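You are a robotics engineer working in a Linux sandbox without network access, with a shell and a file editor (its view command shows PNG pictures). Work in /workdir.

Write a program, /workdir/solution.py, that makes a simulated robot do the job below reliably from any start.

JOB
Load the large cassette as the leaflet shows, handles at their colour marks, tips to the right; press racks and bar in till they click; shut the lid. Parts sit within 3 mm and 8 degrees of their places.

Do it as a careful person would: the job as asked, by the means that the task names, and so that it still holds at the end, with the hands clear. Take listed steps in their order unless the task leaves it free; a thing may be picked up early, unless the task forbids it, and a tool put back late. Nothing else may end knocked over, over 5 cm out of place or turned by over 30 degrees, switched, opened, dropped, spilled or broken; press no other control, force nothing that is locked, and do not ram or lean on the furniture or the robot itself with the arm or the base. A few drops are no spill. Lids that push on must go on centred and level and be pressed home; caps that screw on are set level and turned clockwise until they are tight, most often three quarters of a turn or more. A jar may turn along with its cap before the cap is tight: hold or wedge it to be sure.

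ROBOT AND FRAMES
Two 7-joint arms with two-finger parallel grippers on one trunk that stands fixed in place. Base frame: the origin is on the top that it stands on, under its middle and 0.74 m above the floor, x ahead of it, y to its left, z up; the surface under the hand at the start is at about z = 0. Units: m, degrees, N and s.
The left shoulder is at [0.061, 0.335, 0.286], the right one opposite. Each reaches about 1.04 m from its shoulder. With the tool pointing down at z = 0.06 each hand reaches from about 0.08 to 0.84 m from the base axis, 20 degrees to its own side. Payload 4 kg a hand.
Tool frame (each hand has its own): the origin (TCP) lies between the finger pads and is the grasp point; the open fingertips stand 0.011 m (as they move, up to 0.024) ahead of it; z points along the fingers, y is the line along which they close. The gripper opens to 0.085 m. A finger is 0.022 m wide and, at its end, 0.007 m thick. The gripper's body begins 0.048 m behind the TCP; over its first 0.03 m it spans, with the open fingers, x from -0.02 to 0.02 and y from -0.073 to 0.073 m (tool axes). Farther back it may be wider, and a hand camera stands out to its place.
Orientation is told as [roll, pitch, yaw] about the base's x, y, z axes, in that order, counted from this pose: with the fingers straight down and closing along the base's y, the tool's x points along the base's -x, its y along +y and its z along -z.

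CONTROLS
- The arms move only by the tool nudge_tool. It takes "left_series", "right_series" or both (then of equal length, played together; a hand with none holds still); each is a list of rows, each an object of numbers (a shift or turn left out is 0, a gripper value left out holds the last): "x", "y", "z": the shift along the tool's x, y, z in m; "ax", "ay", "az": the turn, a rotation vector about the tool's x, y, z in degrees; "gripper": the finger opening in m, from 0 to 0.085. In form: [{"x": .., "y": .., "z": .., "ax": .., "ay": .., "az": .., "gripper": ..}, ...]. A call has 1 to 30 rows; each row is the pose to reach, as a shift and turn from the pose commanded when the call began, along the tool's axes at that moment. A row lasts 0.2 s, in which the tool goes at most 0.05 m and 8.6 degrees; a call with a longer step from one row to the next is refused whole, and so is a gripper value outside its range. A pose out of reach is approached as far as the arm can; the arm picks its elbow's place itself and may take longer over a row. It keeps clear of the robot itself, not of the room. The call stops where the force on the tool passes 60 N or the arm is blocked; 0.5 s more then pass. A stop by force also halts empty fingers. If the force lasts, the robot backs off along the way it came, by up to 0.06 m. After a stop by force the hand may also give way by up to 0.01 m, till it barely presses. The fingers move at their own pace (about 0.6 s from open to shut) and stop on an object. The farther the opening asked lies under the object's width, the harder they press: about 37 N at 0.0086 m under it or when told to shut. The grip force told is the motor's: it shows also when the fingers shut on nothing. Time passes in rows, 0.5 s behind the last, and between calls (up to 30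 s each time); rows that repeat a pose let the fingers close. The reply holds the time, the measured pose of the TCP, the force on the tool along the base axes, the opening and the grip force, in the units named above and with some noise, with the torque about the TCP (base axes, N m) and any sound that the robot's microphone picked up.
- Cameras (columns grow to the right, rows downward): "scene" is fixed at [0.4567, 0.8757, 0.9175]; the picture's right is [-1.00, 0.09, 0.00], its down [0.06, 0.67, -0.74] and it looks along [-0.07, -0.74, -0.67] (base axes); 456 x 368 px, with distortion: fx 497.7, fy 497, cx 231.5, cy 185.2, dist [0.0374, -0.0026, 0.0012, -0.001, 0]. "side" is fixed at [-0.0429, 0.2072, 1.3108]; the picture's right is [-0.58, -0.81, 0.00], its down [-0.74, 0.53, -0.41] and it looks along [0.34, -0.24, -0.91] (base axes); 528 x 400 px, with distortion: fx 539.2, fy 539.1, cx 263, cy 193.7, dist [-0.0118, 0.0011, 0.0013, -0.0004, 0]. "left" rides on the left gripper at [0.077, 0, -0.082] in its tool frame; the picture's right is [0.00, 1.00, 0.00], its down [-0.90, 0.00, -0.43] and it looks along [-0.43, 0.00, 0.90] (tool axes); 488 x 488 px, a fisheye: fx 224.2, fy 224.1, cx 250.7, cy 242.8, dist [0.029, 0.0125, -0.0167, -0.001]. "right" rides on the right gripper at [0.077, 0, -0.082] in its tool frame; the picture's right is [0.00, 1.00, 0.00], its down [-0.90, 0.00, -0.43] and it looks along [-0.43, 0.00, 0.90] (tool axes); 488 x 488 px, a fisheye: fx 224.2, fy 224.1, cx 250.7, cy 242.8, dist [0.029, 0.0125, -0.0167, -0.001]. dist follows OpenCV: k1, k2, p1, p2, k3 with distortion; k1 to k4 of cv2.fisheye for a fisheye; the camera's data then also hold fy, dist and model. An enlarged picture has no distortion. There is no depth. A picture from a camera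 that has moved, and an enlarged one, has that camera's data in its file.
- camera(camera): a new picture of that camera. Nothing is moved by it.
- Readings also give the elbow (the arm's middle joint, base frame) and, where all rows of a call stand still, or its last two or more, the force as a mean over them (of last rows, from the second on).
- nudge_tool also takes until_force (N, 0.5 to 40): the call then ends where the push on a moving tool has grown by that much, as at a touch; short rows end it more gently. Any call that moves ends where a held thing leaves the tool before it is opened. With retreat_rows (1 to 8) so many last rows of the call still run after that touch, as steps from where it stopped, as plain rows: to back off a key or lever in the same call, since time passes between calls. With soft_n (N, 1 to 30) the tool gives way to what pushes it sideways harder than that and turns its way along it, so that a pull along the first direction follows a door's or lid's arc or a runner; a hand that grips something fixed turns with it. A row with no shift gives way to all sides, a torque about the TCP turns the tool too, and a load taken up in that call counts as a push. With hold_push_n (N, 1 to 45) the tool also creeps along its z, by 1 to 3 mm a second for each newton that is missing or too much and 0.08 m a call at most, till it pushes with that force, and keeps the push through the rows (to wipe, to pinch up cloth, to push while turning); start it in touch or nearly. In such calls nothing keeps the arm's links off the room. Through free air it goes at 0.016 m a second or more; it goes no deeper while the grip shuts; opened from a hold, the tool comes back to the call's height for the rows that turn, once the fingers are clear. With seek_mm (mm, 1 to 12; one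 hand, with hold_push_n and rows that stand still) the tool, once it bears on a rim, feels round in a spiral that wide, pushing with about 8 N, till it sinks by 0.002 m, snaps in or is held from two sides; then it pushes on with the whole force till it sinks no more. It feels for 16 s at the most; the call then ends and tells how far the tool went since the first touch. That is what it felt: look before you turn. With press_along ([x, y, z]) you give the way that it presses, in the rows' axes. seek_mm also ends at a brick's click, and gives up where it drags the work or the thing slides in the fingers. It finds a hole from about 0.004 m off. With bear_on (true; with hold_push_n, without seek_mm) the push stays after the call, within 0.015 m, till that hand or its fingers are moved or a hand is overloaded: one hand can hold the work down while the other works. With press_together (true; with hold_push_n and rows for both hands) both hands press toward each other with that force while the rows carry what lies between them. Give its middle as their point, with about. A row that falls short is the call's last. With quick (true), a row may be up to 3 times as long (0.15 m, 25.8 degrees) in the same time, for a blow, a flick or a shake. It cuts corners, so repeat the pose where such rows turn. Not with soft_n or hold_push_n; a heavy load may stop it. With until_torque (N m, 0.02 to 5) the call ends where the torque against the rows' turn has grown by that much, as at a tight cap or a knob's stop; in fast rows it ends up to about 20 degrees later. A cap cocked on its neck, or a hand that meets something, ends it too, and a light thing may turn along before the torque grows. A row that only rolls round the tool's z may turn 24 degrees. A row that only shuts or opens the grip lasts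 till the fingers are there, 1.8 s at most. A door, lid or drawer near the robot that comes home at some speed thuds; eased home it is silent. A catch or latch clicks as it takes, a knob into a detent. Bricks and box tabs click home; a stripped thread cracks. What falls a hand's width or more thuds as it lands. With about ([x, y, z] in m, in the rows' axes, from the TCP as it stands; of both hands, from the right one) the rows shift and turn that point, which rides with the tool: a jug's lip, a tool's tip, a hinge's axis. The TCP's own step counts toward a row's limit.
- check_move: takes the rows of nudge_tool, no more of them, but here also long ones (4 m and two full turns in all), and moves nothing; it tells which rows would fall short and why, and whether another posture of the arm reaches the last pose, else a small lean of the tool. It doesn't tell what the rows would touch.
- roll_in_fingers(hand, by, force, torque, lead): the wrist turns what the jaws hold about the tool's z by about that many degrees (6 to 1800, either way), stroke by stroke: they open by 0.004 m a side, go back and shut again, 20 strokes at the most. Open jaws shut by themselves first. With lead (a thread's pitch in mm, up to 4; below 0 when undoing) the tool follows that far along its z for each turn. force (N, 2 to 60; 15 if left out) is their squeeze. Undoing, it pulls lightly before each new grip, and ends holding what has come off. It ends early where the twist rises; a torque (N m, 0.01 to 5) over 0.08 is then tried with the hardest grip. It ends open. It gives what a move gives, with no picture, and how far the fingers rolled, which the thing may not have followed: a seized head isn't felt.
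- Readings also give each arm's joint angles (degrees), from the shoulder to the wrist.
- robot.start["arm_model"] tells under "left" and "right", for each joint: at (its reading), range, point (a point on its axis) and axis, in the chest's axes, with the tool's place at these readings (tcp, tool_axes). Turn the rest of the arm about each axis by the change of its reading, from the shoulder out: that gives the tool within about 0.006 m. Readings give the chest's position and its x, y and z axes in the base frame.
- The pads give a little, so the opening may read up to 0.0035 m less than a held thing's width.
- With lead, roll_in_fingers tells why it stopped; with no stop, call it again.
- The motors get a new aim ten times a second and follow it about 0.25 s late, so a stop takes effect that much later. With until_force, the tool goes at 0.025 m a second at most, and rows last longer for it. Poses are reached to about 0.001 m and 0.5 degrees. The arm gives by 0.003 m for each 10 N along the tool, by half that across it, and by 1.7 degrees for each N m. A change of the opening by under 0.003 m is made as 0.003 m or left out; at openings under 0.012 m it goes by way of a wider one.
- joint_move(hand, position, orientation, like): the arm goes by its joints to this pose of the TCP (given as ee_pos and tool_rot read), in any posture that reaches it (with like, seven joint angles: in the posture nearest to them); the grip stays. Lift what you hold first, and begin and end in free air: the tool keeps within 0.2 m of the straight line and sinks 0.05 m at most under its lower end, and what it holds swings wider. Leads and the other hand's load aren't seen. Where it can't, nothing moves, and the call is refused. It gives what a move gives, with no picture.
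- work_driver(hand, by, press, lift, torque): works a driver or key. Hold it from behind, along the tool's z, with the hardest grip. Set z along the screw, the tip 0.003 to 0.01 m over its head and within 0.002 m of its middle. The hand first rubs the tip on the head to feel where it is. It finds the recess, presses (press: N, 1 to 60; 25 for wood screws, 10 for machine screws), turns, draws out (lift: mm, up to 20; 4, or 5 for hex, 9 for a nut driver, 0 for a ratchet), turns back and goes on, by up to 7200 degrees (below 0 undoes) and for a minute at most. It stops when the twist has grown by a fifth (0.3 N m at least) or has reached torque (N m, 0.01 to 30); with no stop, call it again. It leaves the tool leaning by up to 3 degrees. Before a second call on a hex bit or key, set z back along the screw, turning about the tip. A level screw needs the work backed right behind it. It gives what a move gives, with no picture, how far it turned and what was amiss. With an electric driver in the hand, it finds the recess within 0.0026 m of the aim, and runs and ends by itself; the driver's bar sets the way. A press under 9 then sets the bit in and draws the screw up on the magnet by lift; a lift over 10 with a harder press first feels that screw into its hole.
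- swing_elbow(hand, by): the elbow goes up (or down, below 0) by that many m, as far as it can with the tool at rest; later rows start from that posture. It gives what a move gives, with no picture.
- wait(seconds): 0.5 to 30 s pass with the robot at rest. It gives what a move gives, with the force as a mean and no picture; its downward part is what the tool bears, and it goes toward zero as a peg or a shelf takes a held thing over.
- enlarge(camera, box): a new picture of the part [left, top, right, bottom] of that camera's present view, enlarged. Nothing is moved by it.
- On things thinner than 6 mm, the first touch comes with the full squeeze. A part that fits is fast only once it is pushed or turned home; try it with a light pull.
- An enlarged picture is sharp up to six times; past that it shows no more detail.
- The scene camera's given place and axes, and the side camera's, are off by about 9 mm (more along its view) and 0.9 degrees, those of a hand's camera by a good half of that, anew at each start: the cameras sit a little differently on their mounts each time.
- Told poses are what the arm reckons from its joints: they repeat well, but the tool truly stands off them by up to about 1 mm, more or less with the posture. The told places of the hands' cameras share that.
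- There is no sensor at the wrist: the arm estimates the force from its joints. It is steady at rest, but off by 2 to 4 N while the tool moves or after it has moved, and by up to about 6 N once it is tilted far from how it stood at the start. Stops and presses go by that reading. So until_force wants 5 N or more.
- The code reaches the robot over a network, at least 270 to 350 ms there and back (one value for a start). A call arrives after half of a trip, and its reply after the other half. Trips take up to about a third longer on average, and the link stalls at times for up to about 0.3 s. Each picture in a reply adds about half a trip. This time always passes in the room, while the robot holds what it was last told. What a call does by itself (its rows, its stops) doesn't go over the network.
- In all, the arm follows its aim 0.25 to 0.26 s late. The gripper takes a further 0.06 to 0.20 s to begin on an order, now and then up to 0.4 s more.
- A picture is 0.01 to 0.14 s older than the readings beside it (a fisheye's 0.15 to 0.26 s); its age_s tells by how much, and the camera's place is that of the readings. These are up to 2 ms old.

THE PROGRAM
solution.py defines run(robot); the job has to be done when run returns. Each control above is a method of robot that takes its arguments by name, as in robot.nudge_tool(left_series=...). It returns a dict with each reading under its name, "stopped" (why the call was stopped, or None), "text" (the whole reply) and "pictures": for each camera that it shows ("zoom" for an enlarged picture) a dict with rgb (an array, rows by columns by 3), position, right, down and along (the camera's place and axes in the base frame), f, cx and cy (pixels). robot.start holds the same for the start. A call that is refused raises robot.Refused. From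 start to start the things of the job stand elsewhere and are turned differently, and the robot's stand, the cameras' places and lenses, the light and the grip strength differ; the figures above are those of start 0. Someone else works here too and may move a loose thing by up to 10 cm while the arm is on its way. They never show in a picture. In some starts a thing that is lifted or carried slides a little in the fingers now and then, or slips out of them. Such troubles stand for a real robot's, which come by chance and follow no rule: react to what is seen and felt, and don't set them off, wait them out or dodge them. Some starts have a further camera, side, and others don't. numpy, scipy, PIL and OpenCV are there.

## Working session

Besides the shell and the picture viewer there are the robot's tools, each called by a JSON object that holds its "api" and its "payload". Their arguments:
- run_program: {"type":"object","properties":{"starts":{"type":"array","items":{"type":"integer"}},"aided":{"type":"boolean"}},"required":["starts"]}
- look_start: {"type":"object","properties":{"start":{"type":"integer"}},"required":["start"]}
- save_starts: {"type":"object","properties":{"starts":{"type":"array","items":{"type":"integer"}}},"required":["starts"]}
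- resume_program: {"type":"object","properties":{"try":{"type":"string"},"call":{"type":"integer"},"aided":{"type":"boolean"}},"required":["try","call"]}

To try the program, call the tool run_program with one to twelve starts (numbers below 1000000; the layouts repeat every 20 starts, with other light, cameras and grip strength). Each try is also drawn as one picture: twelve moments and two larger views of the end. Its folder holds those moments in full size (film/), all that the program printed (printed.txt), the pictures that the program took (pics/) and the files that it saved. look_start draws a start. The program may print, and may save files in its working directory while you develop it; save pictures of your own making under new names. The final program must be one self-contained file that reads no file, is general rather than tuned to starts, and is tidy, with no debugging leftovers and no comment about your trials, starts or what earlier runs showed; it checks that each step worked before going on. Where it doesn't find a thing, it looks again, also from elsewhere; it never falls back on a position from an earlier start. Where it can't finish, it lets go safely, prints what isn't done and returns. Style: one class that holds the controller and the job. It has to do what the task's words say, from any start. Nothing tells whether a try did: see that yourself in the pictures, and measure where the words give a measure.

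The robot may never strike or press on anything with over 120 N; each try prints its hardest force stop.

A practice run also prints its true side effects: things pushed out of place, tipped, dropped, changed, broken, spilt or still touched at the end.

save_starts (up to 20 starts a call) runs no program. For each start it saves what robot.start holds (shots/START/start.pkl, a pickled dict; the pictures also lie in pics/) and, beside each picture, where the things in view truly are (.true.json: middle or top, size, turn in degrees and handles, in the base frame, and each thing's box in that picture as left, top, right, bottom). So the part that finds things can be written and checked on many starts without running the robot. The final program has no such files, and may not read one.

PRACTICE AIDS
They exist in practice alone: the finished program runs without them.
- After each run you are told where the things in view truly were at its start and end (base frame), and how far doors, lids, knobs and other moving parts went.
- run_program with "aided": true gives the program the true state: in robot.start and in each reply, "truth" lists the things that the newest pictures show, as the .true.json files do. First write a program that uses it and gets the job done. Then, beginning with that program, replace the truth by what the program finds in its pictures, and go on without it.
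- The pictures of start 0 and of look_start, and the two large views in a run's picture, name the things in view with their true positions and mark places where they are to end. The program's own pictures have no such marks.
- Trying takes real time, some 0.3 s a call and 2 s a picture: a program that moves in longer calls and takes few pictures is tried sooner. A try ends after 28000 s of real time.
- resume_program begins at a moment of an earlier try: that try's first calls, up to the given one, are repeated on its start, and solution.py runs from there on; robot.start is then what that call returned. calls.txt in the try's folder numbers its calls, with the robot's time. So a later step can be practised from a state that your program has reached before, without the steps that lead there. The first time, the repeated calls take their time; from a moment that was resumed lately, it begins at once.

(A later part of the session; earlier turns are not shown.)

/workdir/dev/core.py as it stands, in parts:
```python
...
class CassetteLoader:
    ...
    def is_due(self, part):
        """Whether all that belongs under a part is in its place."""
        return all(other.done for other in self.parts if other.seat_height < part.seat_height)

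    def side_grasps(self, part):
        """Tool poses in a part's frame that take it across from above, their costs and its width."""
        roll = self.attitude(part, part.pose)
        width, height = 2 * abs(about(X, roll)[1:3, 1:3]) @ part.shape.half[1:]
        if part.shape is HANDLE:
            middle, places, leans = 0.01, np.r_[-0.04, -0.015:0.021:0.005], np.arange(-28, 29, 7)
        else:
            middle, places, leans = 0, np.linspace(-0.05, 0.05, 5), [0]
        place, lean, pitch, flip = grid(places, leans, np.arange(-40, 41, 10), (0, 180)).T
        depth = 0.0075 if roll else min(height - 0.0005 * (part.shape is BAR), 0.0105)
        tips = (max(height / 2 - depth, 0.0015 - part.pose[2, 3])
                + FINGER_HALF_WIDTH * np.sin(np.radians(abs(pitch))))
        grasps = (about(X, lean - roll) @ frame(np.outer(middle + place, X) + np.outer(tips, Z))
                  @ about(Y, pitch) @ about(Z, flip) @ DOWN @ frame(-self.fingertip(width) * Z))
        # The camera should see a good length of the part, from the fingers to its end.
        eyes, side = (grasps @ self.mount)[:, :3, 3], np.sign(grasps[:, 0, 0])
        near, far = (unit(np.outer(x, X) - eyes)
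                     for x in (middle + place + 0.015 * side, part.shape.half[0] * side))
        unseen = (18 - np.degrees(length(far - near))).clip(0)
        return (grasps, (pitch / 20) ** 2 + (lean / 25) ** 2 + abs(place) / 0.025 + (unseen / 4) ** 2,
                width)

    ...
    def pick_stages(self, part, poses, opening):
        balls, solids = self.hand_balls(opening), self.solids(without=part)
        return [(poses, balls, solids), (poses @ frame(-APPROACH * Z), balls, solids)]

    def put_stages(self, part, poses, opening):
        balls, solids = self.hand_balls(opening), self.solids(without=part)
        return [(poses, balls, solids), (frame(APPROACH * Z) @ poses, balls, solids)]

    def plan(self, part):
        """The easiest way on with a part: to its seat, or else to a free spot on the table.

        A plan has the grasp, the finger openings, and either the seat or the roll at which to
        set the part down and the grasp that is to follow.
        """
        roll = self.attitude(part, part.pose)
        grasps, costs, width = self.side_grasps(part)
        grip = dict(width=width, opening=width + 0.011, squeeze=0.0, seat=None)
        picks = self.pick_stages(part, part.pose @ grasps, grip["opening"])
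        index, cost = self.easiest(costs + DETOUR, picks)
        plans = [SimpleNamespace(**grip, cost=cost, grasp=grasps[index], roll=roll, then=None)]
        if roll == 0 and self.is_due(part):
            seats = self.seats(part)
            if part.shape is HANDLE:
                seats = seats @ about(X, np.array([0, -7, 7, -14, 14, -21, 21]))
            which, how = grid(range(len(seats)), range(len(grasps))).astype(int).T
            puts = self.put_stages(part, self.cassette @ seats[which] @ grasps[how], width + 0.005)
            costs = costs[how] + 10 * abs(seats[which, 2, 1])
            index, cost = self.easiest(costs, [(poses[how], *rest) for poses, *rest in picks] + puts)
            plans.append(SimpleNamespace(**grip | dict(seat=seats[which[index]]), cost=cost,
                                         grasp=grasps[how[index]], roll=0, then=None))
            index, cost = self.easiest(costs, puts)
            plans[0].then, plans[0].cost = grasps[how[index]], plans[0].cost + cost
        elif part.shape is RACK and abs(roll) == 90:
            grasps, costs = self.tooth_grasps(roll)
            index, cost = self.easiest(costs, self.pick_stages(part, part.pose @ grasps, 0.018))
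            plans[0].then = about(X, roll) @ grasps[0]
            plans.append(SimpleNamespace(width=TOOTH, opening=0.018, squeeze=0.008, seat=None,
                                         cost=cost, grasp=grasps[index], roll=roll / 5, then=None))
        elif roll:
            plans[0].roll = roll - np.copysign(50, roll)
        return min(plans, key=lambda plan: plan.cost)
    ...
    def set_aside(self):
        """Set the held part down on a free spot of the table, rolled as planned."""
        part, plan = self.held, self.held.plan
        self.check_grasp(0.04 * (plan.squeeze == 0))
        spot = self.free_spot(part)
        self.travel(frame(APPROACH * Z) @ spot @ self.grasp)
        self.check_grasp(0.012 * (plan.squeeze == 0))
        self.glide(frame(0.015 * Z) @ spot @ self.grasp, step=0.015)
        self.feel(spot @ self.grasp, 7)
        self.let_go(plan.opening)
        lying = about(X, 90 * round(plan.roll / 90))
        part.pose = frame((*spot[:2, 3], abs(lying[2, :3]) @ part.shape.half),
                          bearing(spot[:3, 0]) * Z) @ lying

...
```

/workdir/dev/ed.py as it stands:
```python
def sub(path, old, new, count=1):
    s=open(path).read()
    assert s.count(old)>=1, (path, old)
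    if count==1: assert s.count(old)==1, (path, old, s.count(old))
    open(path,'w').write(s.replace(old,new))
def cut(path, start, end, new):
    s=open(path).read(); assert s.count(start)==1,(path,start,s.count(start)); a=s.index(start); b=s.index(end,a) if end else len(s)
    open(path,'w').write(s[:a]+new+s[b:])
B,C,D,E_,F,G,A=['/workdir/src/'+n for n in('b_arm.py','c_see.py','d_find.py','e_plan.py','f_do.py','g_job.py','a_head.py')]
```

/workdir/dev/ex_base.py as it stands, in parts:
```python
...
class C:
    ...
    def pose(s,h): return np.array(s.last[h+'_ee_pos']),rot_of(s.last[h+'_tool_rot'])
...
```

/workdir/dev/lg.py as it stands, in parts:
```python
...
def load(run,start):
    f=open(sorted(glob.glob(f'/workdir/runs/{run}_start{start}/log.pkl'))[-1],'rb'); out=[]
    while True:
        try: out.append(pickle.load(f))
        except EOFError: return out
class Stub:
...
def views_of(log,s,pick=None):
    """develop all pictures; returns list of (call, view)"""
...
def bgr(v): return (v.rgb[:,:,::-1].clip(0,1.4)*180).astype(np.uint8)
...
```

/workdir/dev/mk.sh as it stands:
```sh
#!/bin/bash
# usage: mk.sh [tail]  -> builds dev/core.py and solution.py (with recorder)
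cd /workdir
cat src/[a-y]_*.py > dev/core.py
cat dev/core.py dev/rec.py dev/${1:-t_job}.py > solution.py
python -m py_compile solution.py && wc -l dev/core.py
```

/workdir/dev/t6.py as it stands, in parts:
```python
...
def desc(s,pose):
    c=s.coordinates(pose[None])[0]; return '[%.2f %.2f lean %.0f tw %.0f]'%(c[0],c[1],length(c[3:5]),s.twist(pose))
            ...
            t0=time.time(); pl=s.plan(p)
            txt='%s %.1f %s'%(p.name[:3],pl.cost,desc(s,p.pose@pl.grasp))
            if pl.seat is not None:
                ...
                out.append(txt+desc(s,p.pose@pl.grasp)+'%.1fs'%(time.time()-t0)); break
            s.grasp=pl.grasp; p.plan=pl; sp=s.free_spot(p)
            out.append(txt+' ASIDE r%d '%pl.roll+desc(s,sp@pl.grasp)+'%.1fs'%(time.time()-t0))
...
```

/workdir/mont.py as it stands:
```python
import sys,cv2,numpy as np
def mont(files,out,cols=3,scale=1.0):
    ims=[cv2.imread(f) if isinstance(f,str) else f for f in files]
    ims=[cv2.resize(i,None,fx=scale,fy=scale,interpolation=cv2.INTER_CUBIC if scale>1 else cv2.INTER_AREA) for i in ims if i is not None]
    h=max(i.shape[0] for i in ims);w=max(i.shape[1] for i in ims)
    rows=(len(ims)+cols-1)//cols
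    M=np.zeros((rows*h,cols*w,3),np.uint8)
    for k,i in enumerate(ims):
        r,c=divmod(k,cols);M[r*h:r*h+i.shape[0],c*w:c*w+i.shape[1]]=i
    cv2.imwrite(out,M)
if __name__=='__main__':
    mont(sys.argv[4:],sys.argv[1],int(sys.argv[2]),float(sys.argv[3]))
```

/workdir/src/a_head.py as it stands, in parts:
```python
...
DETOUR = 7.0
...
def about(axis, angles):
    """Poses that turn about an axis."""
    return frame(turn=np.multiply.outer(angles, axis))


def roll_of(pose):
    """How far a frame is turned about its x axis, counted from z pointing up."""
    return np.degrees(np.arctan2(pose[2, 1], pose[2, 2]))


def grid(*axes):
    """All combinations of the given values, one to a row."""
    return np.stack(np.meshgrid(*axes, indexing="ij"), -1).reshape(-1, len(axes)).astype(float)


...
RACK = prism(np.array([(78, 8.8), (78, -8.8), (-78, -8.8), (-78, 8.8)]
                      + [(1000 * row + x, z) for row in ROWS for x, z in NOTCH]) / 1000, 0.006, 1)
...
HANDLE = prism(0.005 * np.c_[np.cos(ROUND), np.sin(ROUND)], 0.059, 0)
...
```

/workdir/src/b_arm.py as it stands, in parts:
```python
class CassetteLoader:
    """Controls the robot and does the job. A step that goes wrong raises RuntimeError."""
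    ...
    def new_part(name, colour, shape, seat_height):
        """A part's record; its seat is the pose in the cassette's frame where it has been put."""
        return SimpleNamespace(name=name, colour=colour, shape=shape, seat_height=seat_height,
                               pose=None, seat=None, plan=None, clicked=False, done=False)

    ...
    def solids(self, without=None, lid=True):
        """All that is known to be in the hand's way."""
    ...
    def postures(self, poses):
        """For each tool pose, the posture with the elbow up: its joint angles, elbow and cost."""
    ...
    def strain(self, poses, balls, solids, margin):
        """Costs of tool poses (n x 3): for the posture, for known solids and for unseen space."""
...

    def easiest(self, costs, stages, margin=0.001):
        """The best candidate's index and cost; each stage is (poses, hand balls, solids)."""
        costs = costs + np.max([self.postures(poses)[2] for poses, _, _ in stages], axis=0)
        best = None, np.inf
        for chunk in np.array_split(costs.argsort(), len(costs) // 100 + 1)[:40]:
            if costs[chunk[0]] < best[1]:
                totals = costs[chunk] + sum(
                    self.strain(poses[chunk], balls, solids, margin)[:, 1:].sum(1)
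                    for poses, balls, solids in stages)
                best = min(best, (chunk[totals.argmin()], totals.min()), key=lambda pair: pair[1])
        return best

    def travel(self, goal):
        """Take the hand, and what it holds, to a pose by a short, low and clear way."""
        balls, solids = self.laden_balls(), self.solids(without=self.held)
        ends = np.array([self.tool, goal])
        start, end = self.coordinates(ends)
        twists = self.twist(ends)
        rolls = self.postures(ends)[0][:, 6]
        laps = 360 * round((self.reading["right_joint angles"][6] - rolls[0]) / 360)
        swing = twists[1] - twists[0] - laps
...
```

```bash
cd /workdir/dev; python - <<'E'
from ed import *
cut(B,'    def easiest(self','    def travel(self','''    def burden(self, stages, margin=0.001):
        """The cost of each candidate; a stage is its poses, the hand's balls and the solids."""
        costs = np.array([self.strain(*stage, margin) for stage in stages])
        return costs[..., 0].max(0) + costs[..., 1:].sum((0, 2))

    def easiest(self, costs, stages, margin=0.001):
        """The index and whole cost of the best candidate, given what each costs by itself."""
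        bounds = costs + np.max([self.postures(poses)[2] for poses, _, _ in stages], axis=0)
        best = None, np.inf
        for chunk in np.array_split(bounds.argsort(), len(costs) // 100 + 1)[:80]:
            if bounds[chunk[0]] < best[1]:
                totals = costs[chunk] + self.burden(
                    [(poses[chunk], balls, solids) for poses, balls, solids in stages], margin)
                best = min(best, (chunk[totals.argmin()], totals.min()), key=lambda pair: pair[1])
        return best

''')
cut(E_,'''        picks = self.pick_stages(part, part.pose @ grasps''','''        elif part.shape is RACK and abs(roll) == 90''','''        picks = self.burden(self.pick_stages(part, part.pose @ grasps, grip["opening"]))
        index = (costs + picks).argmin()
        plans = [SimpleNamespace(**grip, cost=(costs + picks)[index] + DETOUR * (1 + part.detours),
                                 grasp=grasps[index], roll=roll, then=None)]
        if roll == 0 and self.is_due(part):
            seats = self.seats(part)
            if part.shape is HANDLE:
                seats = seats @ about(X, np.arange(-21, 22, 7))
            which, how = grid(range(len(seats)), range(len(grasps))).astype(int).T
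            puts = self.put_stages(part, self.cassette @ seats[which] @ grasps[how], width + 0.005)
            costs = costs[how] + 10 * abs(seats[which, 2, 1])
            index, cost = self.easiest(costs + picks[how], puts)
            plans.append(SimpleNamespace(**grip | dict(seat=seats[which[index]]), cost=cost,
                                         grasp=grasps[how[index]], roll=0, then=None))
            # On the bare table the fingers cannot lean to the side.
            index, cost = self.easiest(costs + 1000 * abs(grasps[how, 2, 1]), puts)
            plans[0].then, plans[0].cost = grasps[how[index]], plans[0].cost + cost
''')
sub(B,'plan=None, clicked=False, done=False)','plan=None, detours=0, clicked=False,\n                               done=False)')
sub(F,'''        lying = about(X, 90 * round(plan.roll / 90))
''','''        part.detours += plan.then is not None
        lying = about(X, 90 * round(plan.roll / 90))
''')
sub('t6.py','p.plan=pl;','p.plan=pl; p.detours+=pl.then is not None;')
sub('t6.py',"txt='%s %.1f %s'%(p.name[:3],pl.cost,desc(s,p.pose@pl.grasp))","txt='%s %.1f %s d%.0f r%.0f'%(p.name[:3],pl.cost,desc(s,p.pose@pl.grasp),1e3*pl.grasp[0,3],roll_of(pl.seat) if pl.seat is not None else 0)")
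E
./mk.sh; time python t6.py 0 4 8 19
```

```text
1446 dev/core.py
start 0 rest True map 0.1s
   fir 0.0 [0.41 -0.36 lean 10 tw 85] d-0 r0 ASIDE r18 [0.58 -0.15 lean 62 tw 113]0.1s
   bla 4.4 [0.34 0.07 lean 24 tw 56] d-3 r-14[0.31 -0.23 lean 34 tw 129]0.3s
   blu 18.1 [0.37 0.06 lean 0 tw 62] d10 r0 ASIDE r0 [0.55 -0.15 lean 0 tw 99]0.9s
   blu 10.7 [0.55 -0.15 lean 31 tw -62] d7 r21[0.31 -0.12 lean 40 tw -2]0.5s
   red 7.0 [0.27 0.04 lean 7 tw 57] d0 r7[0.31 -0.16 lean 0 tw 149]0.3s
   pur 7.4 [0.30 0.05 lean 0 tw 56] d0 r0[0.31 -0.21 lean 0 tw 158]0.4s
start 4 rest True map 0.1s
   sec 0.0 [0.08 -0.71 lean 10 tw 53] d-0 r0 ASIDE r18 [0.60 -0.61 lean 62 tw 98]0.1s
   bla 8.1 [0.32 -0.32 lean 21 tw 68] d-8 r0[0.24 -0.63 lean 21 tw -100]0.4s
   blu 4.9 [0.35 -0.32 lean 21 tw 63] d-3 r21[0.24 -0.51 lean 34 tw -105]0.3s
   red 4.3 [0.26 -0.32 lean 21 tw 63] d-3 r14[0.24 -0.56 lean 21 tw -103]0.2s
start 8 rest True map 0.1s
   sec 0.0 [0.38 -0.10 lean 10 tw -64] d-0 r0 ASIDE r18 [0.48 -0.12 lean 62 tw 122]0.1s
   bla 5.3 [0.23 0.09 lean 17 tw 32] d16 r-21[0.19 -0.17 lean 36 tw 110]0.3s
   blu 22.5 [0.25 0.10 lean 10 tw 25] d6 r0 ASIDE r0 [0.41 0.03 lean 10 tw 40]0.9s
   blu 10.9 [0.40 0.03 lean 31 tw -122] d7 r21[0.17 -0.07 lean 40 tw -15]0.4s
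   red 8.1 [0.16 0.10 lean 10 tw 15] d6 r0 ASIDE r0 [0.41 0.03 lean 10 tw 40]0.7s
   gre 3.7 [0.29 0.10 lean 17 tw -139] d9 r14[0.18 -0.13 lean 10 tw -43]0.3s
   pur 8.7 [0.19 0.10 lean 10 tw 18] d6 r0 ASIDE r0 [0.41 0.04 lean 10 tw -133]0.8s
start 19 rest True map 0.1s
   fir 8.0 [0.16 -0.58 lean 20 tw 61] d-8 r0 ASIDE r90 [0.37 -0.08 lean 20 tw -100]0.1s
   fir 0.0 [0.39 -0.07 lean 10 tw -22] d-0 r0 ASIDE r18 [0.62 -0.62 lean 62 tw -89]0.1s
   sec 0.0 [0.38 -0.53 lean 10 tw -73] d-0 r0 ASIDE r-18 [0.52 -0.58 lean 62 tw -119]0.1s
   bla 3.9 [0.18 -0.04 lean 24 tw 43] d-3 r-14[0.27 -0.29 lean 34 tw 73]0.3s
   blu 6.4 [0.21 -0.03 lean 20 tw 35] d-8 r14[0.38 -0.29 lean 24 tw 58]0.4s
   hol 4.2 [0.14 -0.47 lean 30 tw 19] d38 r0[0.29 -0.31 lean 30 tw -2]0.0s
real	0m35.079s
user	0m43.179s
sys	0m0.731s
```

```bash
cd /workdir/dev; python - <<'E'
from ed import *
sub(E_,'np.r_[-0.04, -0.015:0.021:0.005]','np.r_[-0.054, -0.015:0.021:0.005]')
E
./mk.sh; time python t6.py 0 8 | grep -v "fir\|sec"
```

```text
1446 dev/core.py
start 0 rest True map 0.1s
   bla 4.4 [0.34 0.07 lean 24 tw 56] d-3 r-14[0.31 -0.23 lean 34 tw 129]0.3s
   blu 11.8 [0.37 0.06 lean 0 tw 62] d10 r0 ASIDE r0 [0.54 -0.13 lean 0 tw -83]0.9s
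   blu 4.9 [0.56 -0.17 lean 10 tw 97] d-40 r14[0.27 -0.12 lean 17 tw -23]0.3s
   red 7.0 [0.27 0.04 lean 7 tw 57] d0 r7[0.31 -0.16 lean 0 tw 149]0.3s
   pur 7.4 [0.30 0.05 lean 0 tw 56] d0 r0[0.31 -0.21 lean 0 tw 158]0.4s
start 8 rest True map 0.1s
   bla 5.3 [0.23 0.09 lean 17 tw 32] d16 r-21[0.19 -0.17 lean 36 tw 110]0.2s
   blu 15.4 [0.25 0.10 lean 10 tw 25] d6 r0 ASIDE r0 [0.41 0.04 lean 10 tw -133]0.9s
   blu 6.2 [0.41 -0.00 lean 20 tw 38] d-36 r14[0.13 -0.07 lean 24 tw -40]0.3s
   red 8.1 [0.16 0.10 lean 10 tw 15] d6 r0 ASIDE r0 [0.41 0.03 lean 10 tw 40]0.7s
   gre 3.7 [0.29 0.10 lean 17 tw -139] d9 r14[0.18 -0.13 lean 10 tw -43]0.3s
   pur 8.7 [0.19 0.10 lean 10 tw 18] d6 r0 ASIDE r0 [0.41 0.04 lean 10 tw -133]0.7s
real	0m19.931s
user	0m24.424s
sys	0m0.635s
```

{"api": "run_program", "payload": {"starts": [2], "aided": true}}

```text
start 2: the program ran to its end; ended at 1182 s after 679 calls; force stops 0; side effects: none; picture: runs/011_start2/film.png
truly, at the start (base frame, m): large steel cassette middle [0.229, -0.065, 0.018], turned 0.0 degrees; blue mirror middle [0.265, 0.19, 0.019], turned -105.0 degrees; yellow probe middle [0.328, 0.178, 0.019], turned -105.0 degrees; red scaler middle [0.173, 0.218, 0.019], turned -105.0 degrees; green plugger middle [0.297, 0.186, 0.019], turned -105.0 degrees; purple burnisher middle [0.204, 0.21, 0.019], turned -105.0 degrees; black spatula middle [0.235, 0.199, 0.019], turned -105.0 degrees; notched rack middle [0.353, -0.215, 0.009], turned -104.0 degrees; notched rack middle [0.302, -0.363, 0.006], turned -89.0 degrees; orange holding bar middle [0.262, -0.298, 0.005], turned -70.0 degrees; leaflet middle [0.52, 0.223, 0.133], turned -99.0 degrees; large cassette lid middle [0.229, 0.063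, 0.125], turned to 112.0 degrees (shut 0.0, open 112.0); instrument rest middle [0.254, 0.212, 0.01], turned -105.0 degrees; red waste tray middle [0.23, 0.41, 0.014], turned -90.0 degrees
truly, at the end (base frame, m): large steel cassette middle [0.228, -0.064, 0.018], turned 0.0 degrees; blue mirror middle [0.233, -0.002, 0.019], turned 0.0 degrees; yellow probe middle [0.231, -0.027, 0.019], turned 0.0 degrees; red scaler middle [0.231, -0.052, 0.019], turned 0.0 degrees; green plugger middle [0.231, -0.077, 0.019], turned 0.0 degrees; purple burnisher middle [0.236, -0.102, 0.019], turned 0.0 degrees; black spatula middle [0.232, -0.127, 0.019], turned 0.0 degrees; notched rack middle [0.265, -0.064, 0.015], turned 180.0 degrees; notched rack middle [0.191, -0.064, 0.015], turned 0.0 degrees; orange holding bar middle [0.262, -0.298, 0.005], turned -70.0 degrees; large cassette lid middle [0.229, 0.063, 0.125], turned to 112.0 degrees (shut 0.0, open 112.0); green trap lid middle [0.24, 0.6, 0.107], turned -90.0 degrees; instrument rest middle [0.255, 0.212, 0.01], turned -105.0 degrees; suction trap middle [0.24, 0.6, 0.049], turned -90.0 degrees; clogged strainer middle [0.21, 0.765, 0.04], turned -90.0 degrees; red waste tray middle [0.23, 0.41, 0.014], turned -90.0 degrees
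truly, parts that move: large cassette lid turns from 0 (shut) to 112 (open) degrees: 112 at the start, 112 to 112 on the way, 112 at the end; ultraviolet cabinet door turns from 0 (shut) to 110 (open) degrees: 0 at the start, 0 to 0 on the way, 0 at the end; ultraviolet cabinet power switch turns from 0 (shut) to 50 (open) degrees: -0 at the start, -0 to -0 on the way, -0 at the end
Traceback (most recent call last):
  File "solution.py", line 1505, in run
    s.do_job()
    ~~~~~~~~^^
  File "solution.py", line 1444, in do_job
    self.persist(self.load, count)
    ~~~~~~~~~~~~^^^^^^^^^^^^^^^^^^
  File "solution.py", line 1439, in persist
    raise RuntimeError("too many setbacks")
RuntimeError: too many setbacks
```

```bash
cd /workdir; grep -n -E ">>|!!|in_place|plan|left the tool" runs/011_start2/trace.txt | grep -v ">> find" | cut -c1-150 | sed -e 's/instrument//g' | awk 'NR<=75'; wc -l runs/011_start2/trace.txt
```

```text
4:>> survey []
36:>> advance [first rack P(0.3530 -0.2160 0.0025 y166.2 p-1.1 r177.7)]
44:   in_place first rack P(0.3521 -0.2155 0.0088 y166.1 p-0.0 r-180.0) -> False [] 
45:   plan first rack P(0.3521 -0.2155 0.0088 y166.1 p-0.0 r-180.0) -> plan c=7.2 seat=None roll=-130.0 g=P(-0.0042 -0.0000 -0.0268 y180.0 p10.0 r0.0)
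46:>> pick [first rack P(0.3521 -0.2155 0.0088 y166.1 p-0.0 r-180.0)]
54:>> set_aside []
68:>> advance [first rack P(0.4400 -0.1750 0.0060 y-120.0 p0.0 r-90.0)]
78:   in_place first rack P(0.4337 -0.1702 0.0060 y60.8 p0.0 r-90.0) -> False [] 
79:   plan first rack P(0.4337 -0.1702 0.0060 y60.8 p0.0 r-90.0) -> plan c=0.3 seat=None roll=-18.0 g=P(-0.0000 -0.0217 0.0187 y90.0 p80.0 r180.0)  
80:>> pick [first rack P(0.4337 -0.1702 0.0060 y60.8 p0.0 r-90.0)]
88:>> set_aside []
104:>> advance [first rack P(0.5800 -0.3150 0.0088 y-150.0 p0.0 r0.0)]
112:   in_place first rack P(0.5778 -0.3115 0.0088 y-149.8 p0.0 r0.0) -> False [] 
113:   plan first rack P(0.5778 -0.3115 0.0088 y-149.8 p0.0 r0.0) -> plan c=0.0 seat=P(0.0370 0.0000 0.0148 y-90.0 p0.0 r0.0) roll=0 g=P(0.0000 0.0000
114:>> pick [first rack P(0.5778 -0.3115 0.0088 y-149.8 p0.0 r0.0)]
123:>> insert []
143:>> review []
151:   in_place first rack P(0.2649 -0.0648 0.0148 y-89.9 p0.0 r0.0) -> True [[-0.1, -0.0, -0.0, 0.0, -0.0, 0.1]] 
152:>> advance [second rack P(0.3024 -0.3660 0.0096 y-178.6 p-0.2 r90.0)]
161:   in_place second rack P(0.3013 -0.3635 0.0060 y-178.6 p0.0 r90.0) -> False [] 
162:   plan second rack P(0.3013 -0.3635 0.0060 y-178.6 p0.0 r90.0) -> plan c=5.2 seat=None roll=18.0 g=P(-0.0250 0.0217 0.0187 y-90.0 p80.0 r-180.0) 
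163:>> pick [second rack P(0.3013 -0.3635 0.0060 y-178.6 p0.0 r90.0)]
172:>> set_aside []
187:>> advance [second rack P(0.4400 -0.0700 0.0088 y-150.0 p0.0 r0.0)]
195:   in_place second rack P(0.4406 -0.0720 0.0088 y-149.6 p-0.0 r-0.0) -> False [] 
196:   plan second rack P(0.4406 -0.0720 0.0088 y-149.6 p-0.0 r-0.0) -> plan c=1.4 seat=P(-0.0370 0.0000 0.0148 y-90.0 p0.0 r0.0) roll=0 g=P(0.0000 0.
197:>> pick [second rack P(0.4406 -0.0720 0.0088 y-149.6 p-0.0 r-0.0)]
205:>> insert []
223:>> review []
231:   in_place second rack P(0.1911 -0.0642 0.0148 y-89.8 p0.0 r-0.0) -> True [[-0.2, -0.2, 0.0, -0.0, -0.0, 0.2]] 
232:>> advance [black  P(0.2382 0.2178 0.0090 y75.4 p-0.7 r0.0)]
246:   in_place black  P(0.2390 0.2175 0.0190 y-104.2 p0.0 r0.0) -> False [] 
247:   plan black  P(0.2390 0.2175 0.0190 y-104.2 p0.0 r0.0) -> plan c=5.7 seat=P(-0.0150 -0.0625 0.0190 y0.0 p0.0 r-21.0) roll=0 g=P(0.0008
248:>> pick [black  P(0.2390 0.2175 0.0190 y-104.2 p0.0 r0.0)]
257:>> insert []
273:>> review []
282:>> advance [black  P(0.2131 -0.1274 0.0190 y-0.1 p0.0 r-21.0)]
291:   in_place black  P(0.2127 -0.1265 0.0190 y-0.1 p0.0 r-0.0) -> True [[-0.4, 0.9, -0.0, 0.0, -0.0, 0.0]] 
292:>> advance [blue  P(0.2699 0.2103 0.0190 y75.6 p-0.0 r0.0)]
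306:   in_place blue  P(0.2710 0.2099 0.0190 y-104.4 p0.0 r0.0) -> False [] 
307:   plan blue  P(0.2710 0.2099 0.0190 y-104.4 p0.0 r0.0) -> plan c=12.6 seat=None roll=0 g=P(0.0100 0.0000 0.0190 y180.0 p0.0 r180.0)  
308:>> pick [blue  P(0.2710 0.2099 0.0190 y-104.4 p0.0 r0.0)]
316:>> set_aside []
329:>> advance [blue  P(0.5100 -0.0700 0.0050 y-15.0 p0.0 r0.0)]
341:   in_place blue  P(0.5113 -0.0704 0.0050 y-14.9 p0.0 r0.0) -> False [] 
342:   plan blue  P(0.5113 -0.0704 0.0050 y-14.9 p0.0 r0.0) -> plan c=5.6 seat=P(-0.0150 0.0625 0.0190 y0.0 p0.0 r14.0) roll=0 g=P(-0.0398 0
343:>> pick [blue  P(0.5113 -0.0704 0.0050 y-14.9 p0.0 r0.0)]
352:>> insert []
366:>> review []
374:   in_place blue  P(0.2121 -0.0020 0.0190 y-0.1 p0.0 r-0.0) -> True [[-1.0, 0.2, 0.0, -0.0, -0.0, -0.0]] 
376:   in_place black  P(0.2147 -0.1265 0.0190 y-0.2 p-0.0 r-0.0) -> True [[1.9, 0.7, -0.0, 0.0, 0.0, -0.1]] 
377:>> advance [yellow  P(0.3329 0.1938 0.0190 y75.6 p-0.0 r-0.0)]
388:   in_place yellow  P(0.3330 0.1932 0.0190 y-104.3 p-0.0 r-0.0) -> False [] 
389:   plan yellow  P(0.3330 0.1932 0.0190 y-104.3 p-0.0 r-0.0) -> plan c=0.8 seat=P(-0.0150 0.0375 0.0190 y0.0 p0.0 r0.0) roll=0 g=P(0.0042
390:>> pick [yellow  P(0.3330 0.1932 0.0190 y-104.3 p-0.0 r-0.0)]
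398:>> insert []
414:>> review []
422:   in_place blue  P(0.2124 -0.0019 0.0190 y-0.1 p0.0 r0.0) -> True [[-1.0, 0.3, 0.0, -0.0, -0.0, -0.1]] 
424:   in_place yellow  P(0.2144 -0.0274 0.0190 y-0.0 p-0.0 r0.0) -> True [[1.0, -0.2, -0.0, -0.0, 0.0, 0.0]] 
426:>> advance [black  P(0.2152 -0.1265 0.0190 y-0.1 p-0.0 r-0.0)]
435:   in_place black  P(0.2148 -0.1264 0.0190 y-0.3 p0.0 r-0.0) -> True [[1.5, 0.8, -0.0, -0.0, -0.0, -0.2]] 
436:>> advance [red  P(0.1782 0.2327 0.0190 y75.6 p-0.0 r0.0)]
446:   in_place red  P(0.1781 0.2333 0.0190 y-104.5 p0.0 r0.0) -> False [] 
447:   plan red  P(0.1781 0.2333 0.0190 y-104.5 p0.0 r0.0) -> plan c=0.9 seat=P(-0.0150 0.0125 0.0190 y0.0 p0.0 r0.0) roll=0 g=P(0.0142 0.00
448:>> pick [red  P(0.1781 0.2333 0.0190 y-104.5 p0.0 r0.0)]
456:>> insert []
471:>> review []
479:   in_place blue  P(0.2125 -0.0017 0.0190 y-0.1 p0.0 r-0.0) -> True [[-0.7, 0.3, 0.0, 0.0, -0.0, 0.0]] 
481:   in_place yellow  P(0.2144 -0.0272 0.0190 y-0.2 p-0.0 r0.0) -> True [[1.3, -0.2, -0.0, 0.0, 0.0, -0.1]] 
483:   in_place red  P(0.2142 -0.0520 0.0190 y-0.1 p-0.0 r-0.0) -> True [[1.1, 0.0, -0.0, -0.0, 0.0, 0.0]] 
485:>> advance [black  P(0.2144 -0.1262 0.0190 y-0.4 p0.0 r-0.0)]
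494:   in_place black  P(0.2148 -0.1265 0.0190 y-0.3 p-0.0 r-0.0) -> True [[1.9, 0.5, 0.0, 0.0, 0.0, -0.2]] 
495:>> advance [green  P(0.3020 0.2016 0.0190 y75.6 p0.0 r-0.0)]
506:   in_place green  P(0.3018 0.2015 0.0190 y-104.3 p0.0 r0.0) -> False [] 
507:   plan green  P(0.3018 0.2015 0.0190 y-104.3 p0.0 r0.0) -> plan c=0.6 seat=P(-0.0150 -0.0125 0.0190 y0.0 p0.0 r0.0) roll=0 g=P(0.0142 0
1312 runs/011_start2/trace.txt
```

```bash
cd /workdir; grep -n -E "measure black" runs/011_start2/trace.txt | cut -c1-120 | awk 'NR>5' | awk '{print $1,$5,$6,$7,$8,$(NF-1),$NF}' | head -30; sed -n 273,281p runs/011_start2/trace.txt | cut -c1-100; tail -40 runs/011_start2/trace.txt | grep -E "enlarge|>>|measure|in_place" | cut -c1-140
```

```text
375: P(0.2147 -0.1265 0.0190 y-0.2 True ov=0.71/0.90
425: P(0.2152 -0.1265 0.0190 y-0.1 False ov=0.69/0.90
431: P(0.2155 -0.1269 0.0190 y-0.5 True ov=0.79/0.90
434: P(0.2148 -0.1264 0.0190 y-0.3 True ov=0.75/0.93
484: P(0.2144 -0.1262 0.0190 y-0.4 False ov=0.68/0.90
490: P(0.2151 -0.1266 0.0190 y0.0 True ov=0.76/0.90
493: P(0.2148 -0.1265 0.0190 y-0.3 True ov=0.75/0.93
548: P(0.2150 -0.1268 0.0190 y-0.2 False ov=0.69/0.90
554: P(0.2141 -0.1271 0.0190 y0.0 True ov=0.77/0.90
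557: P(0.2141 -0.1268 0.0190 y-0.1 True ov=0.76/0.93
621: P(0.2138 -0.1266 0.0190 y-0.1 False ov=0.66/0.90
637: P(0.2143 -0.1270 0.0190 y-0.1 True ov=0.75/0.90
640: P(0.2087 -0.1263 0.0190 y-0.4 True ov=0.71/0.88
682: P(0.2129 -0.1272 0.0190 y-0.1 False ov=0.67/0.90
688: P(0.2125 -0.1265 0.0190 y0.5 True ov=0.76/0.90
691: P(0.2071 -0.1264 0.0190 y0.2 True ov=0.72/0.86
733: P(0.2129 -0.1271 0.0190 y-0.1 False ov=0.67/0.90
785: P(0.2129 -0.1273 0.0190 y-0.1 False ov=0.69/0.90
791: P(0.2125 -0.1266 0.0190 y0.3 True ov=0.76/0.90
794: P(0.2071 -0.1261 0.0190 y-0.1 True ov=0.72/0.86
836: P(0.2129 -0.1269 0.0190 y-0.0 False ov=0.68/0.90
888: P(0.2128 -0.1272 0.0190 y-0.1 False ov=0.67/0.90
940: P(0.2128 -0.1269 0.0190 y-0.1 False ov=0.68/0.90
991: P(0.2128 -0.1270 0.0190 y-0.1 False ov=0.68/0.90
997: P(0.2120 -0.1268 0.0190 y-0.2 True ov=0.75/0.90
1000: P(0.2063 -0.1264 0.0190 y-0.1 True ov=0.71/0.86
1043: P(0.2127 -0.1269 0.0190 y-0.1 False ov=0.67/0.90
1095: P(0.2126 -0.1269 0.0190 y-0.1 False ov=0.68/0.90
1147: P(0.2127 -0.1268 0.0190 y-0.2 False ov=0.68/0.90
1153: P(0.2121 -0.1263 0.0190 y0.5 True ov=0.76/0.90
>> review []
>> find_cassette []
#175 nudge t=328 [0.2171, -0.1171, 0.1343] [-6.5, -13.1, -43.5] F [1.6, 0.9, -0.4] g 0.0149 q [59, 1
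#176 nudge t=330 [0.2292, -0.1406, 0.1874] [0.3, -0.1, -89.8] F [0.6, 0.9, 0.6] g 0.0149 q [48, 3, 0
#177 enlarge [150, 41, 355, 246]
#178 nudge t=334 [0.1616, -0.0141, 0.2527] [0.2, -0.2, -149.8] F [0.5, 0.7, 1.3] g 0.0149 q [65, 7, 
#179 enlarge [202, 70, 400, 268]
   fit_cassette  -> 0.865 P(0.2282 -0.0649 0.0000 y-0.1 p0.0 r0.0) 
   measure black instrument P(0.2131 -0.1274 0.0190 y-0.1 p0.0 r-21.0) -> False  ov=0.65/0.90
#664 enlarge [89, 57, 419, 387]
#666 enlarge [89, 57, 419, 387]
>> review []
>> find_cassette []
#673 enlarge [155, 43, 353, 241]
#675 enlarge [202, 71, 400, 269]
   measure blue instrument P(0.2120 -0.0021 0.0190 y-0.1 p0.0 r-0.0) -> True  ov=0.93/0.90
   in_place blue instrument P(0.2120 -0.0021 0.0190 y-0.1 p0.0 r-0.0) -> True [[-1.0, 0.3, 0.0, 0.0, -0.0, 0.0]] 
   measure yellow instrument P(0.2141 -0.0274 0.0190 y-0.2 p-0.0 r0.0) -> True  ov=0.90/0.90
   in_place yellow instrument P(0.2141 -0.0274 0.0190 y-0.2 p-0.0 r0.0) -> True [[1.1, -0.0, -0.0, 0.0, 0.0, -0.1]] 
   measure red instrument P(0.2141 -0.0520 0.0190 y-0.1 p-0.0 r0.0) -> True  ov=0.92/0.90
   in_place red instrument P(0.2141 -0.0520 0.0190 y-0.1 p-0.0 r0.0) -> True [[1.2, 0.3, -0.0, -0.0, 0.0, 0.0]] 
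   measure green instrument P(0.2149 -0.0772 0.0190 y-0.1 p-0.0 r0.0) -> True  ov=0.91/0.90
   in_place green instrument P(0.2149 -0.0772 0.0190 y-0.1 p-0.0 r0.0) -> True [[2.0, 0.2, -0.0, 0.0, 0.0, -0.0]] 
   measure purple instrument P(0.2189 -0.1020 0.0190 y-0.1 p-0.0 r-0.0) -> True  ov=0.91/0.95
   in_place purple instrument P(0.2189 -0.1020 0.0190 y-0.1 p-0.0 r-0.0) -> False [[6.0, 0.3, -0.0, 0.0, 0.0, -0.0]] 
   measure black instrument P(0.2128 -0.1274 0.0190 y-0.1 p0.0 r0.0) -> False  ov=0.68/0.90
>> advance [black instrument P(0.2128 -0.1274 0.0190 y-0.1 p0.0 r0.0)]
>> find [black instrument P(0.2128 -0.1274 0.0190 y-0.1 p0.0 r0.0)]
#677 enlarge [120, 29, 387, 295]
   measure black instrument P(0.2134 -0.1267 0.0190 y-0.0 p-0.0 r-0.0) -> True  ov=0.75/0.90
#679 enlarge [159, 48, 460, 349]
   measure black instrument P(0.2128 -0.1262 0.0190 y-0.1 p-0.0 r0.0) -> True  ov=0.72/0.90
   in_place black instrument P(0.2128 -0.1262 0.0190 y-0.1 p-0.0 r0.0) -> True [[0.1, 1.2, -0.0, -0.0, 0.0, 0.0]] 
```

```bash
cd /workdir/dev; cat > t7.py <<'E'
from lg import *
log=load(sys.argv[1],sys.argv[2]); s=CassetteLoader(Stub(log[0][2]))
first=[n for n,e in enumerate(log) if e[0]=='camera'][:1]
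pick=[int(x) for x in sys.argv[3:]]
V=[v for v in views_of(log,s,set(pick+first)) if v.n in pick]
ims=[]
for v in V:
    val=v.rgb.max(2); val=val/np.percentile(val[~v.blind][::7],75)
    ims.append(cv2.applyColorMap((val/0.6*255).clip(0,255).astype(np.uint8),cv2.COLORMAP_JET))
mont([bgr(v) for v in V]+ims,'/workdir/v/a.png',len(V),0.62)
E
python t7.py 011 2 673 675; grep -n -E "purple" ../runs/011_start2/trace.txt | grep -E "in_place|plan" | cut -c1-210 | sed -e 's/instrument//g' | head -24
```

```text
577:   in_place purple  P(0.2094 0.2252 0.0190 y-104.4 p-0.0 r-0.0) -> False [] 
578:   plan purple  P(0.2094 0.2252 0.0190 y-104.4 p-0.0 r-0.0) -> plan c=1.7 seat=P(-0.0150 -0.0375 0.0190 y0.0 p0.0 r0.0) roll=0 g=P(0.0142 0.0000 0.0205 y180.0 p10.0 r180.0)  
620:   in_place purple  P(0.2154 -0.1021 0.0190 y-0.0 p-0.0 r-0.0) -> False [[2.5, -0.0, -0.0, -0.0, 0.0, 0.0]] 
631:   in_place purple  P(0.2144 -0.1020 0.0190 y-0.1 p-0.0 r-0.0) -> True [[1.5, 0.1, 0.0, 0.0, 0.0, -0.1]] 
681:   in_place purple  P(0.2151 -0.1019 0.0190 y-0.4 p-0.0 r-0.0) -> True [[2.1, 0.3, -0.0, 0.0, 0.0, -0.3]] 
732:   in_place purple  P(0.2159 -0.1019 0.0190 y-0.6 p-0.0 r-0.0) -> False [[3.0, 0.1, 0.0, 0.0, 0.0, -0.6]] 
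743:   in_place purple  P(0.2150 -0.1017 0.0190 y-0.5 p-0.0 r0.0) -> False [[2.1, 0.3, 0.0, 0.0, 0.0, -0.5]] 
744:   plan purple  P(0.2150 -0.1017 0.0190 y-0.5 p-0.0 r0.0) -> plan c=7.5 seat=P(-0.0150 -0.0375 0.0190 y0.0 p0.0 r0.0) roll=0 g=P(0.0070 0.0000 0.0213 y-0.0 p-30.0 r180.0)  
784:   in_place purple  P(0.2211 -0.1019 0.0190 y0.0 p-0.0 r-0.0) -> False [[8.1, 0.4, -0.0, -0.0, 0.0, 0.1]] 
835:   in_place purple  P(0.2205 -0.1020 0.0190 y-0.7 p-0.0 r0.0) -> False [[7.6, -0.1, 0.0, 0.0, 0.0, -0.7]] 
846:   in_place purple  P(0.2203 -0.1019 0.0190 y-0.7 p-0.0 r-0.0) -> False [[7.4, 0.1, 0.0, 0.0, 0.0, -0.6]] 
847:   plan purple  P(0.2203 -0.1019 0.0190 y-0.7 p-0.0 r-0.0) -> plan c=7.1 seat=P(-0.0150 -0.0375 0.0190 y0.0 p0.0 r0.0) roll=0 g=P(0.0070 0.0000 0.0213 y-0.0 p-30.0 r180.0)  
887:   in_place purple  P(0.2199 -0.1025 0.0190 y0.1 p-0.0 r-0.0) -> False [[7.1, -0.4, 0.0, -0.0, 0.0, 0.2]] 
898:   in_place purple  P(0.2193 -0.1022 0.0190 y0.1 p0.0 r-0.0) -> False [[6.4, -0.0, 0.0, 0.0, -0.0, 0.2]] 
899:   plan purple  P(0.2193 -0.1022 0.0190 y0.1 p0.0 r-0.0) -> plan c=6.7 seat=P(-0.0150 -0.0375 0.0190 y0.0 p0.0 r0.0) roll=0 g=P(0.0070 0.0000 0.0213 y-0.0 p-30.0 r180.0)  
939:   in_place purple  P(0.2216 -0.1018 0.0190 y0.2 p-0.0 r0.0) -> False [[8.8, 0.1, 0.0, -0.0, 0.0, 0.4]] 
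950:   in_place purple  P(0.2218 -0.1019 0.0190 y0.3 p0.0 r0.0) -> False [[9.0, 0.0, 0.0, 0.0, -0.0, 0.5]] 
951:   plan purple  P(0.2218 -0.1019 0.0190 y0.3 p0.0 r0.0) -> plan c=6.8 seat=P(-0.0150 -0.0375 0.0190 y0.0 p0.0 r0.0) roll=0 g=P(0.0070 0.0000 0.0213 y-0.0 p-30.0 r180.0)  
990:   in_place purple  P(0.2195 -0.1018 0.0190 y-0.3 p-0.0 r0.0) -> False [[6.7, 0.3, -0.0, 0.0, 0.0, -0.2]] 
1042:   in_place purple  P(0.2195 -0.1016 0.0190 y-0.1 p0.0 r-0.0) -> False [[6.8, 0.3, 0.0, -0.0, -0.0, -0.0]] 
1053:   in_place purple  P(0.2194 -0.1014 0.0190 y0.1 p-0.0 r-0.0) -> False [[6.7, 0.5, 0.0, -0.0, 0.0, 0.2]] 
1054:   plan purple  P(0.2194 -0.1014 0.0190 y0.1 p-0.0 r-0.0) -> plan c=8.5 seat=P(-0.0150 -0.0375 0.0190 y0.0 p0.0 r0.0) roll=0 g=P(0.0070 0.0000 0.0213 y-0.0 p-30.0 r180.0)  
1094:   in_place purple  P(0.2199 -0.1016 0.0190 y-0.2 p-0.0 r0.0) -> False [[7.3, 0.4, 0.0, 0.0, 0.0, -0.0]] 
1105:   in_place purple  P(0.2200 -0.1015 0.0190 y-0.2 p-0.0 r0.0) -> False [[7.3, 0.4, -0.0, 0.0, 0.0, -0.0]] 
```

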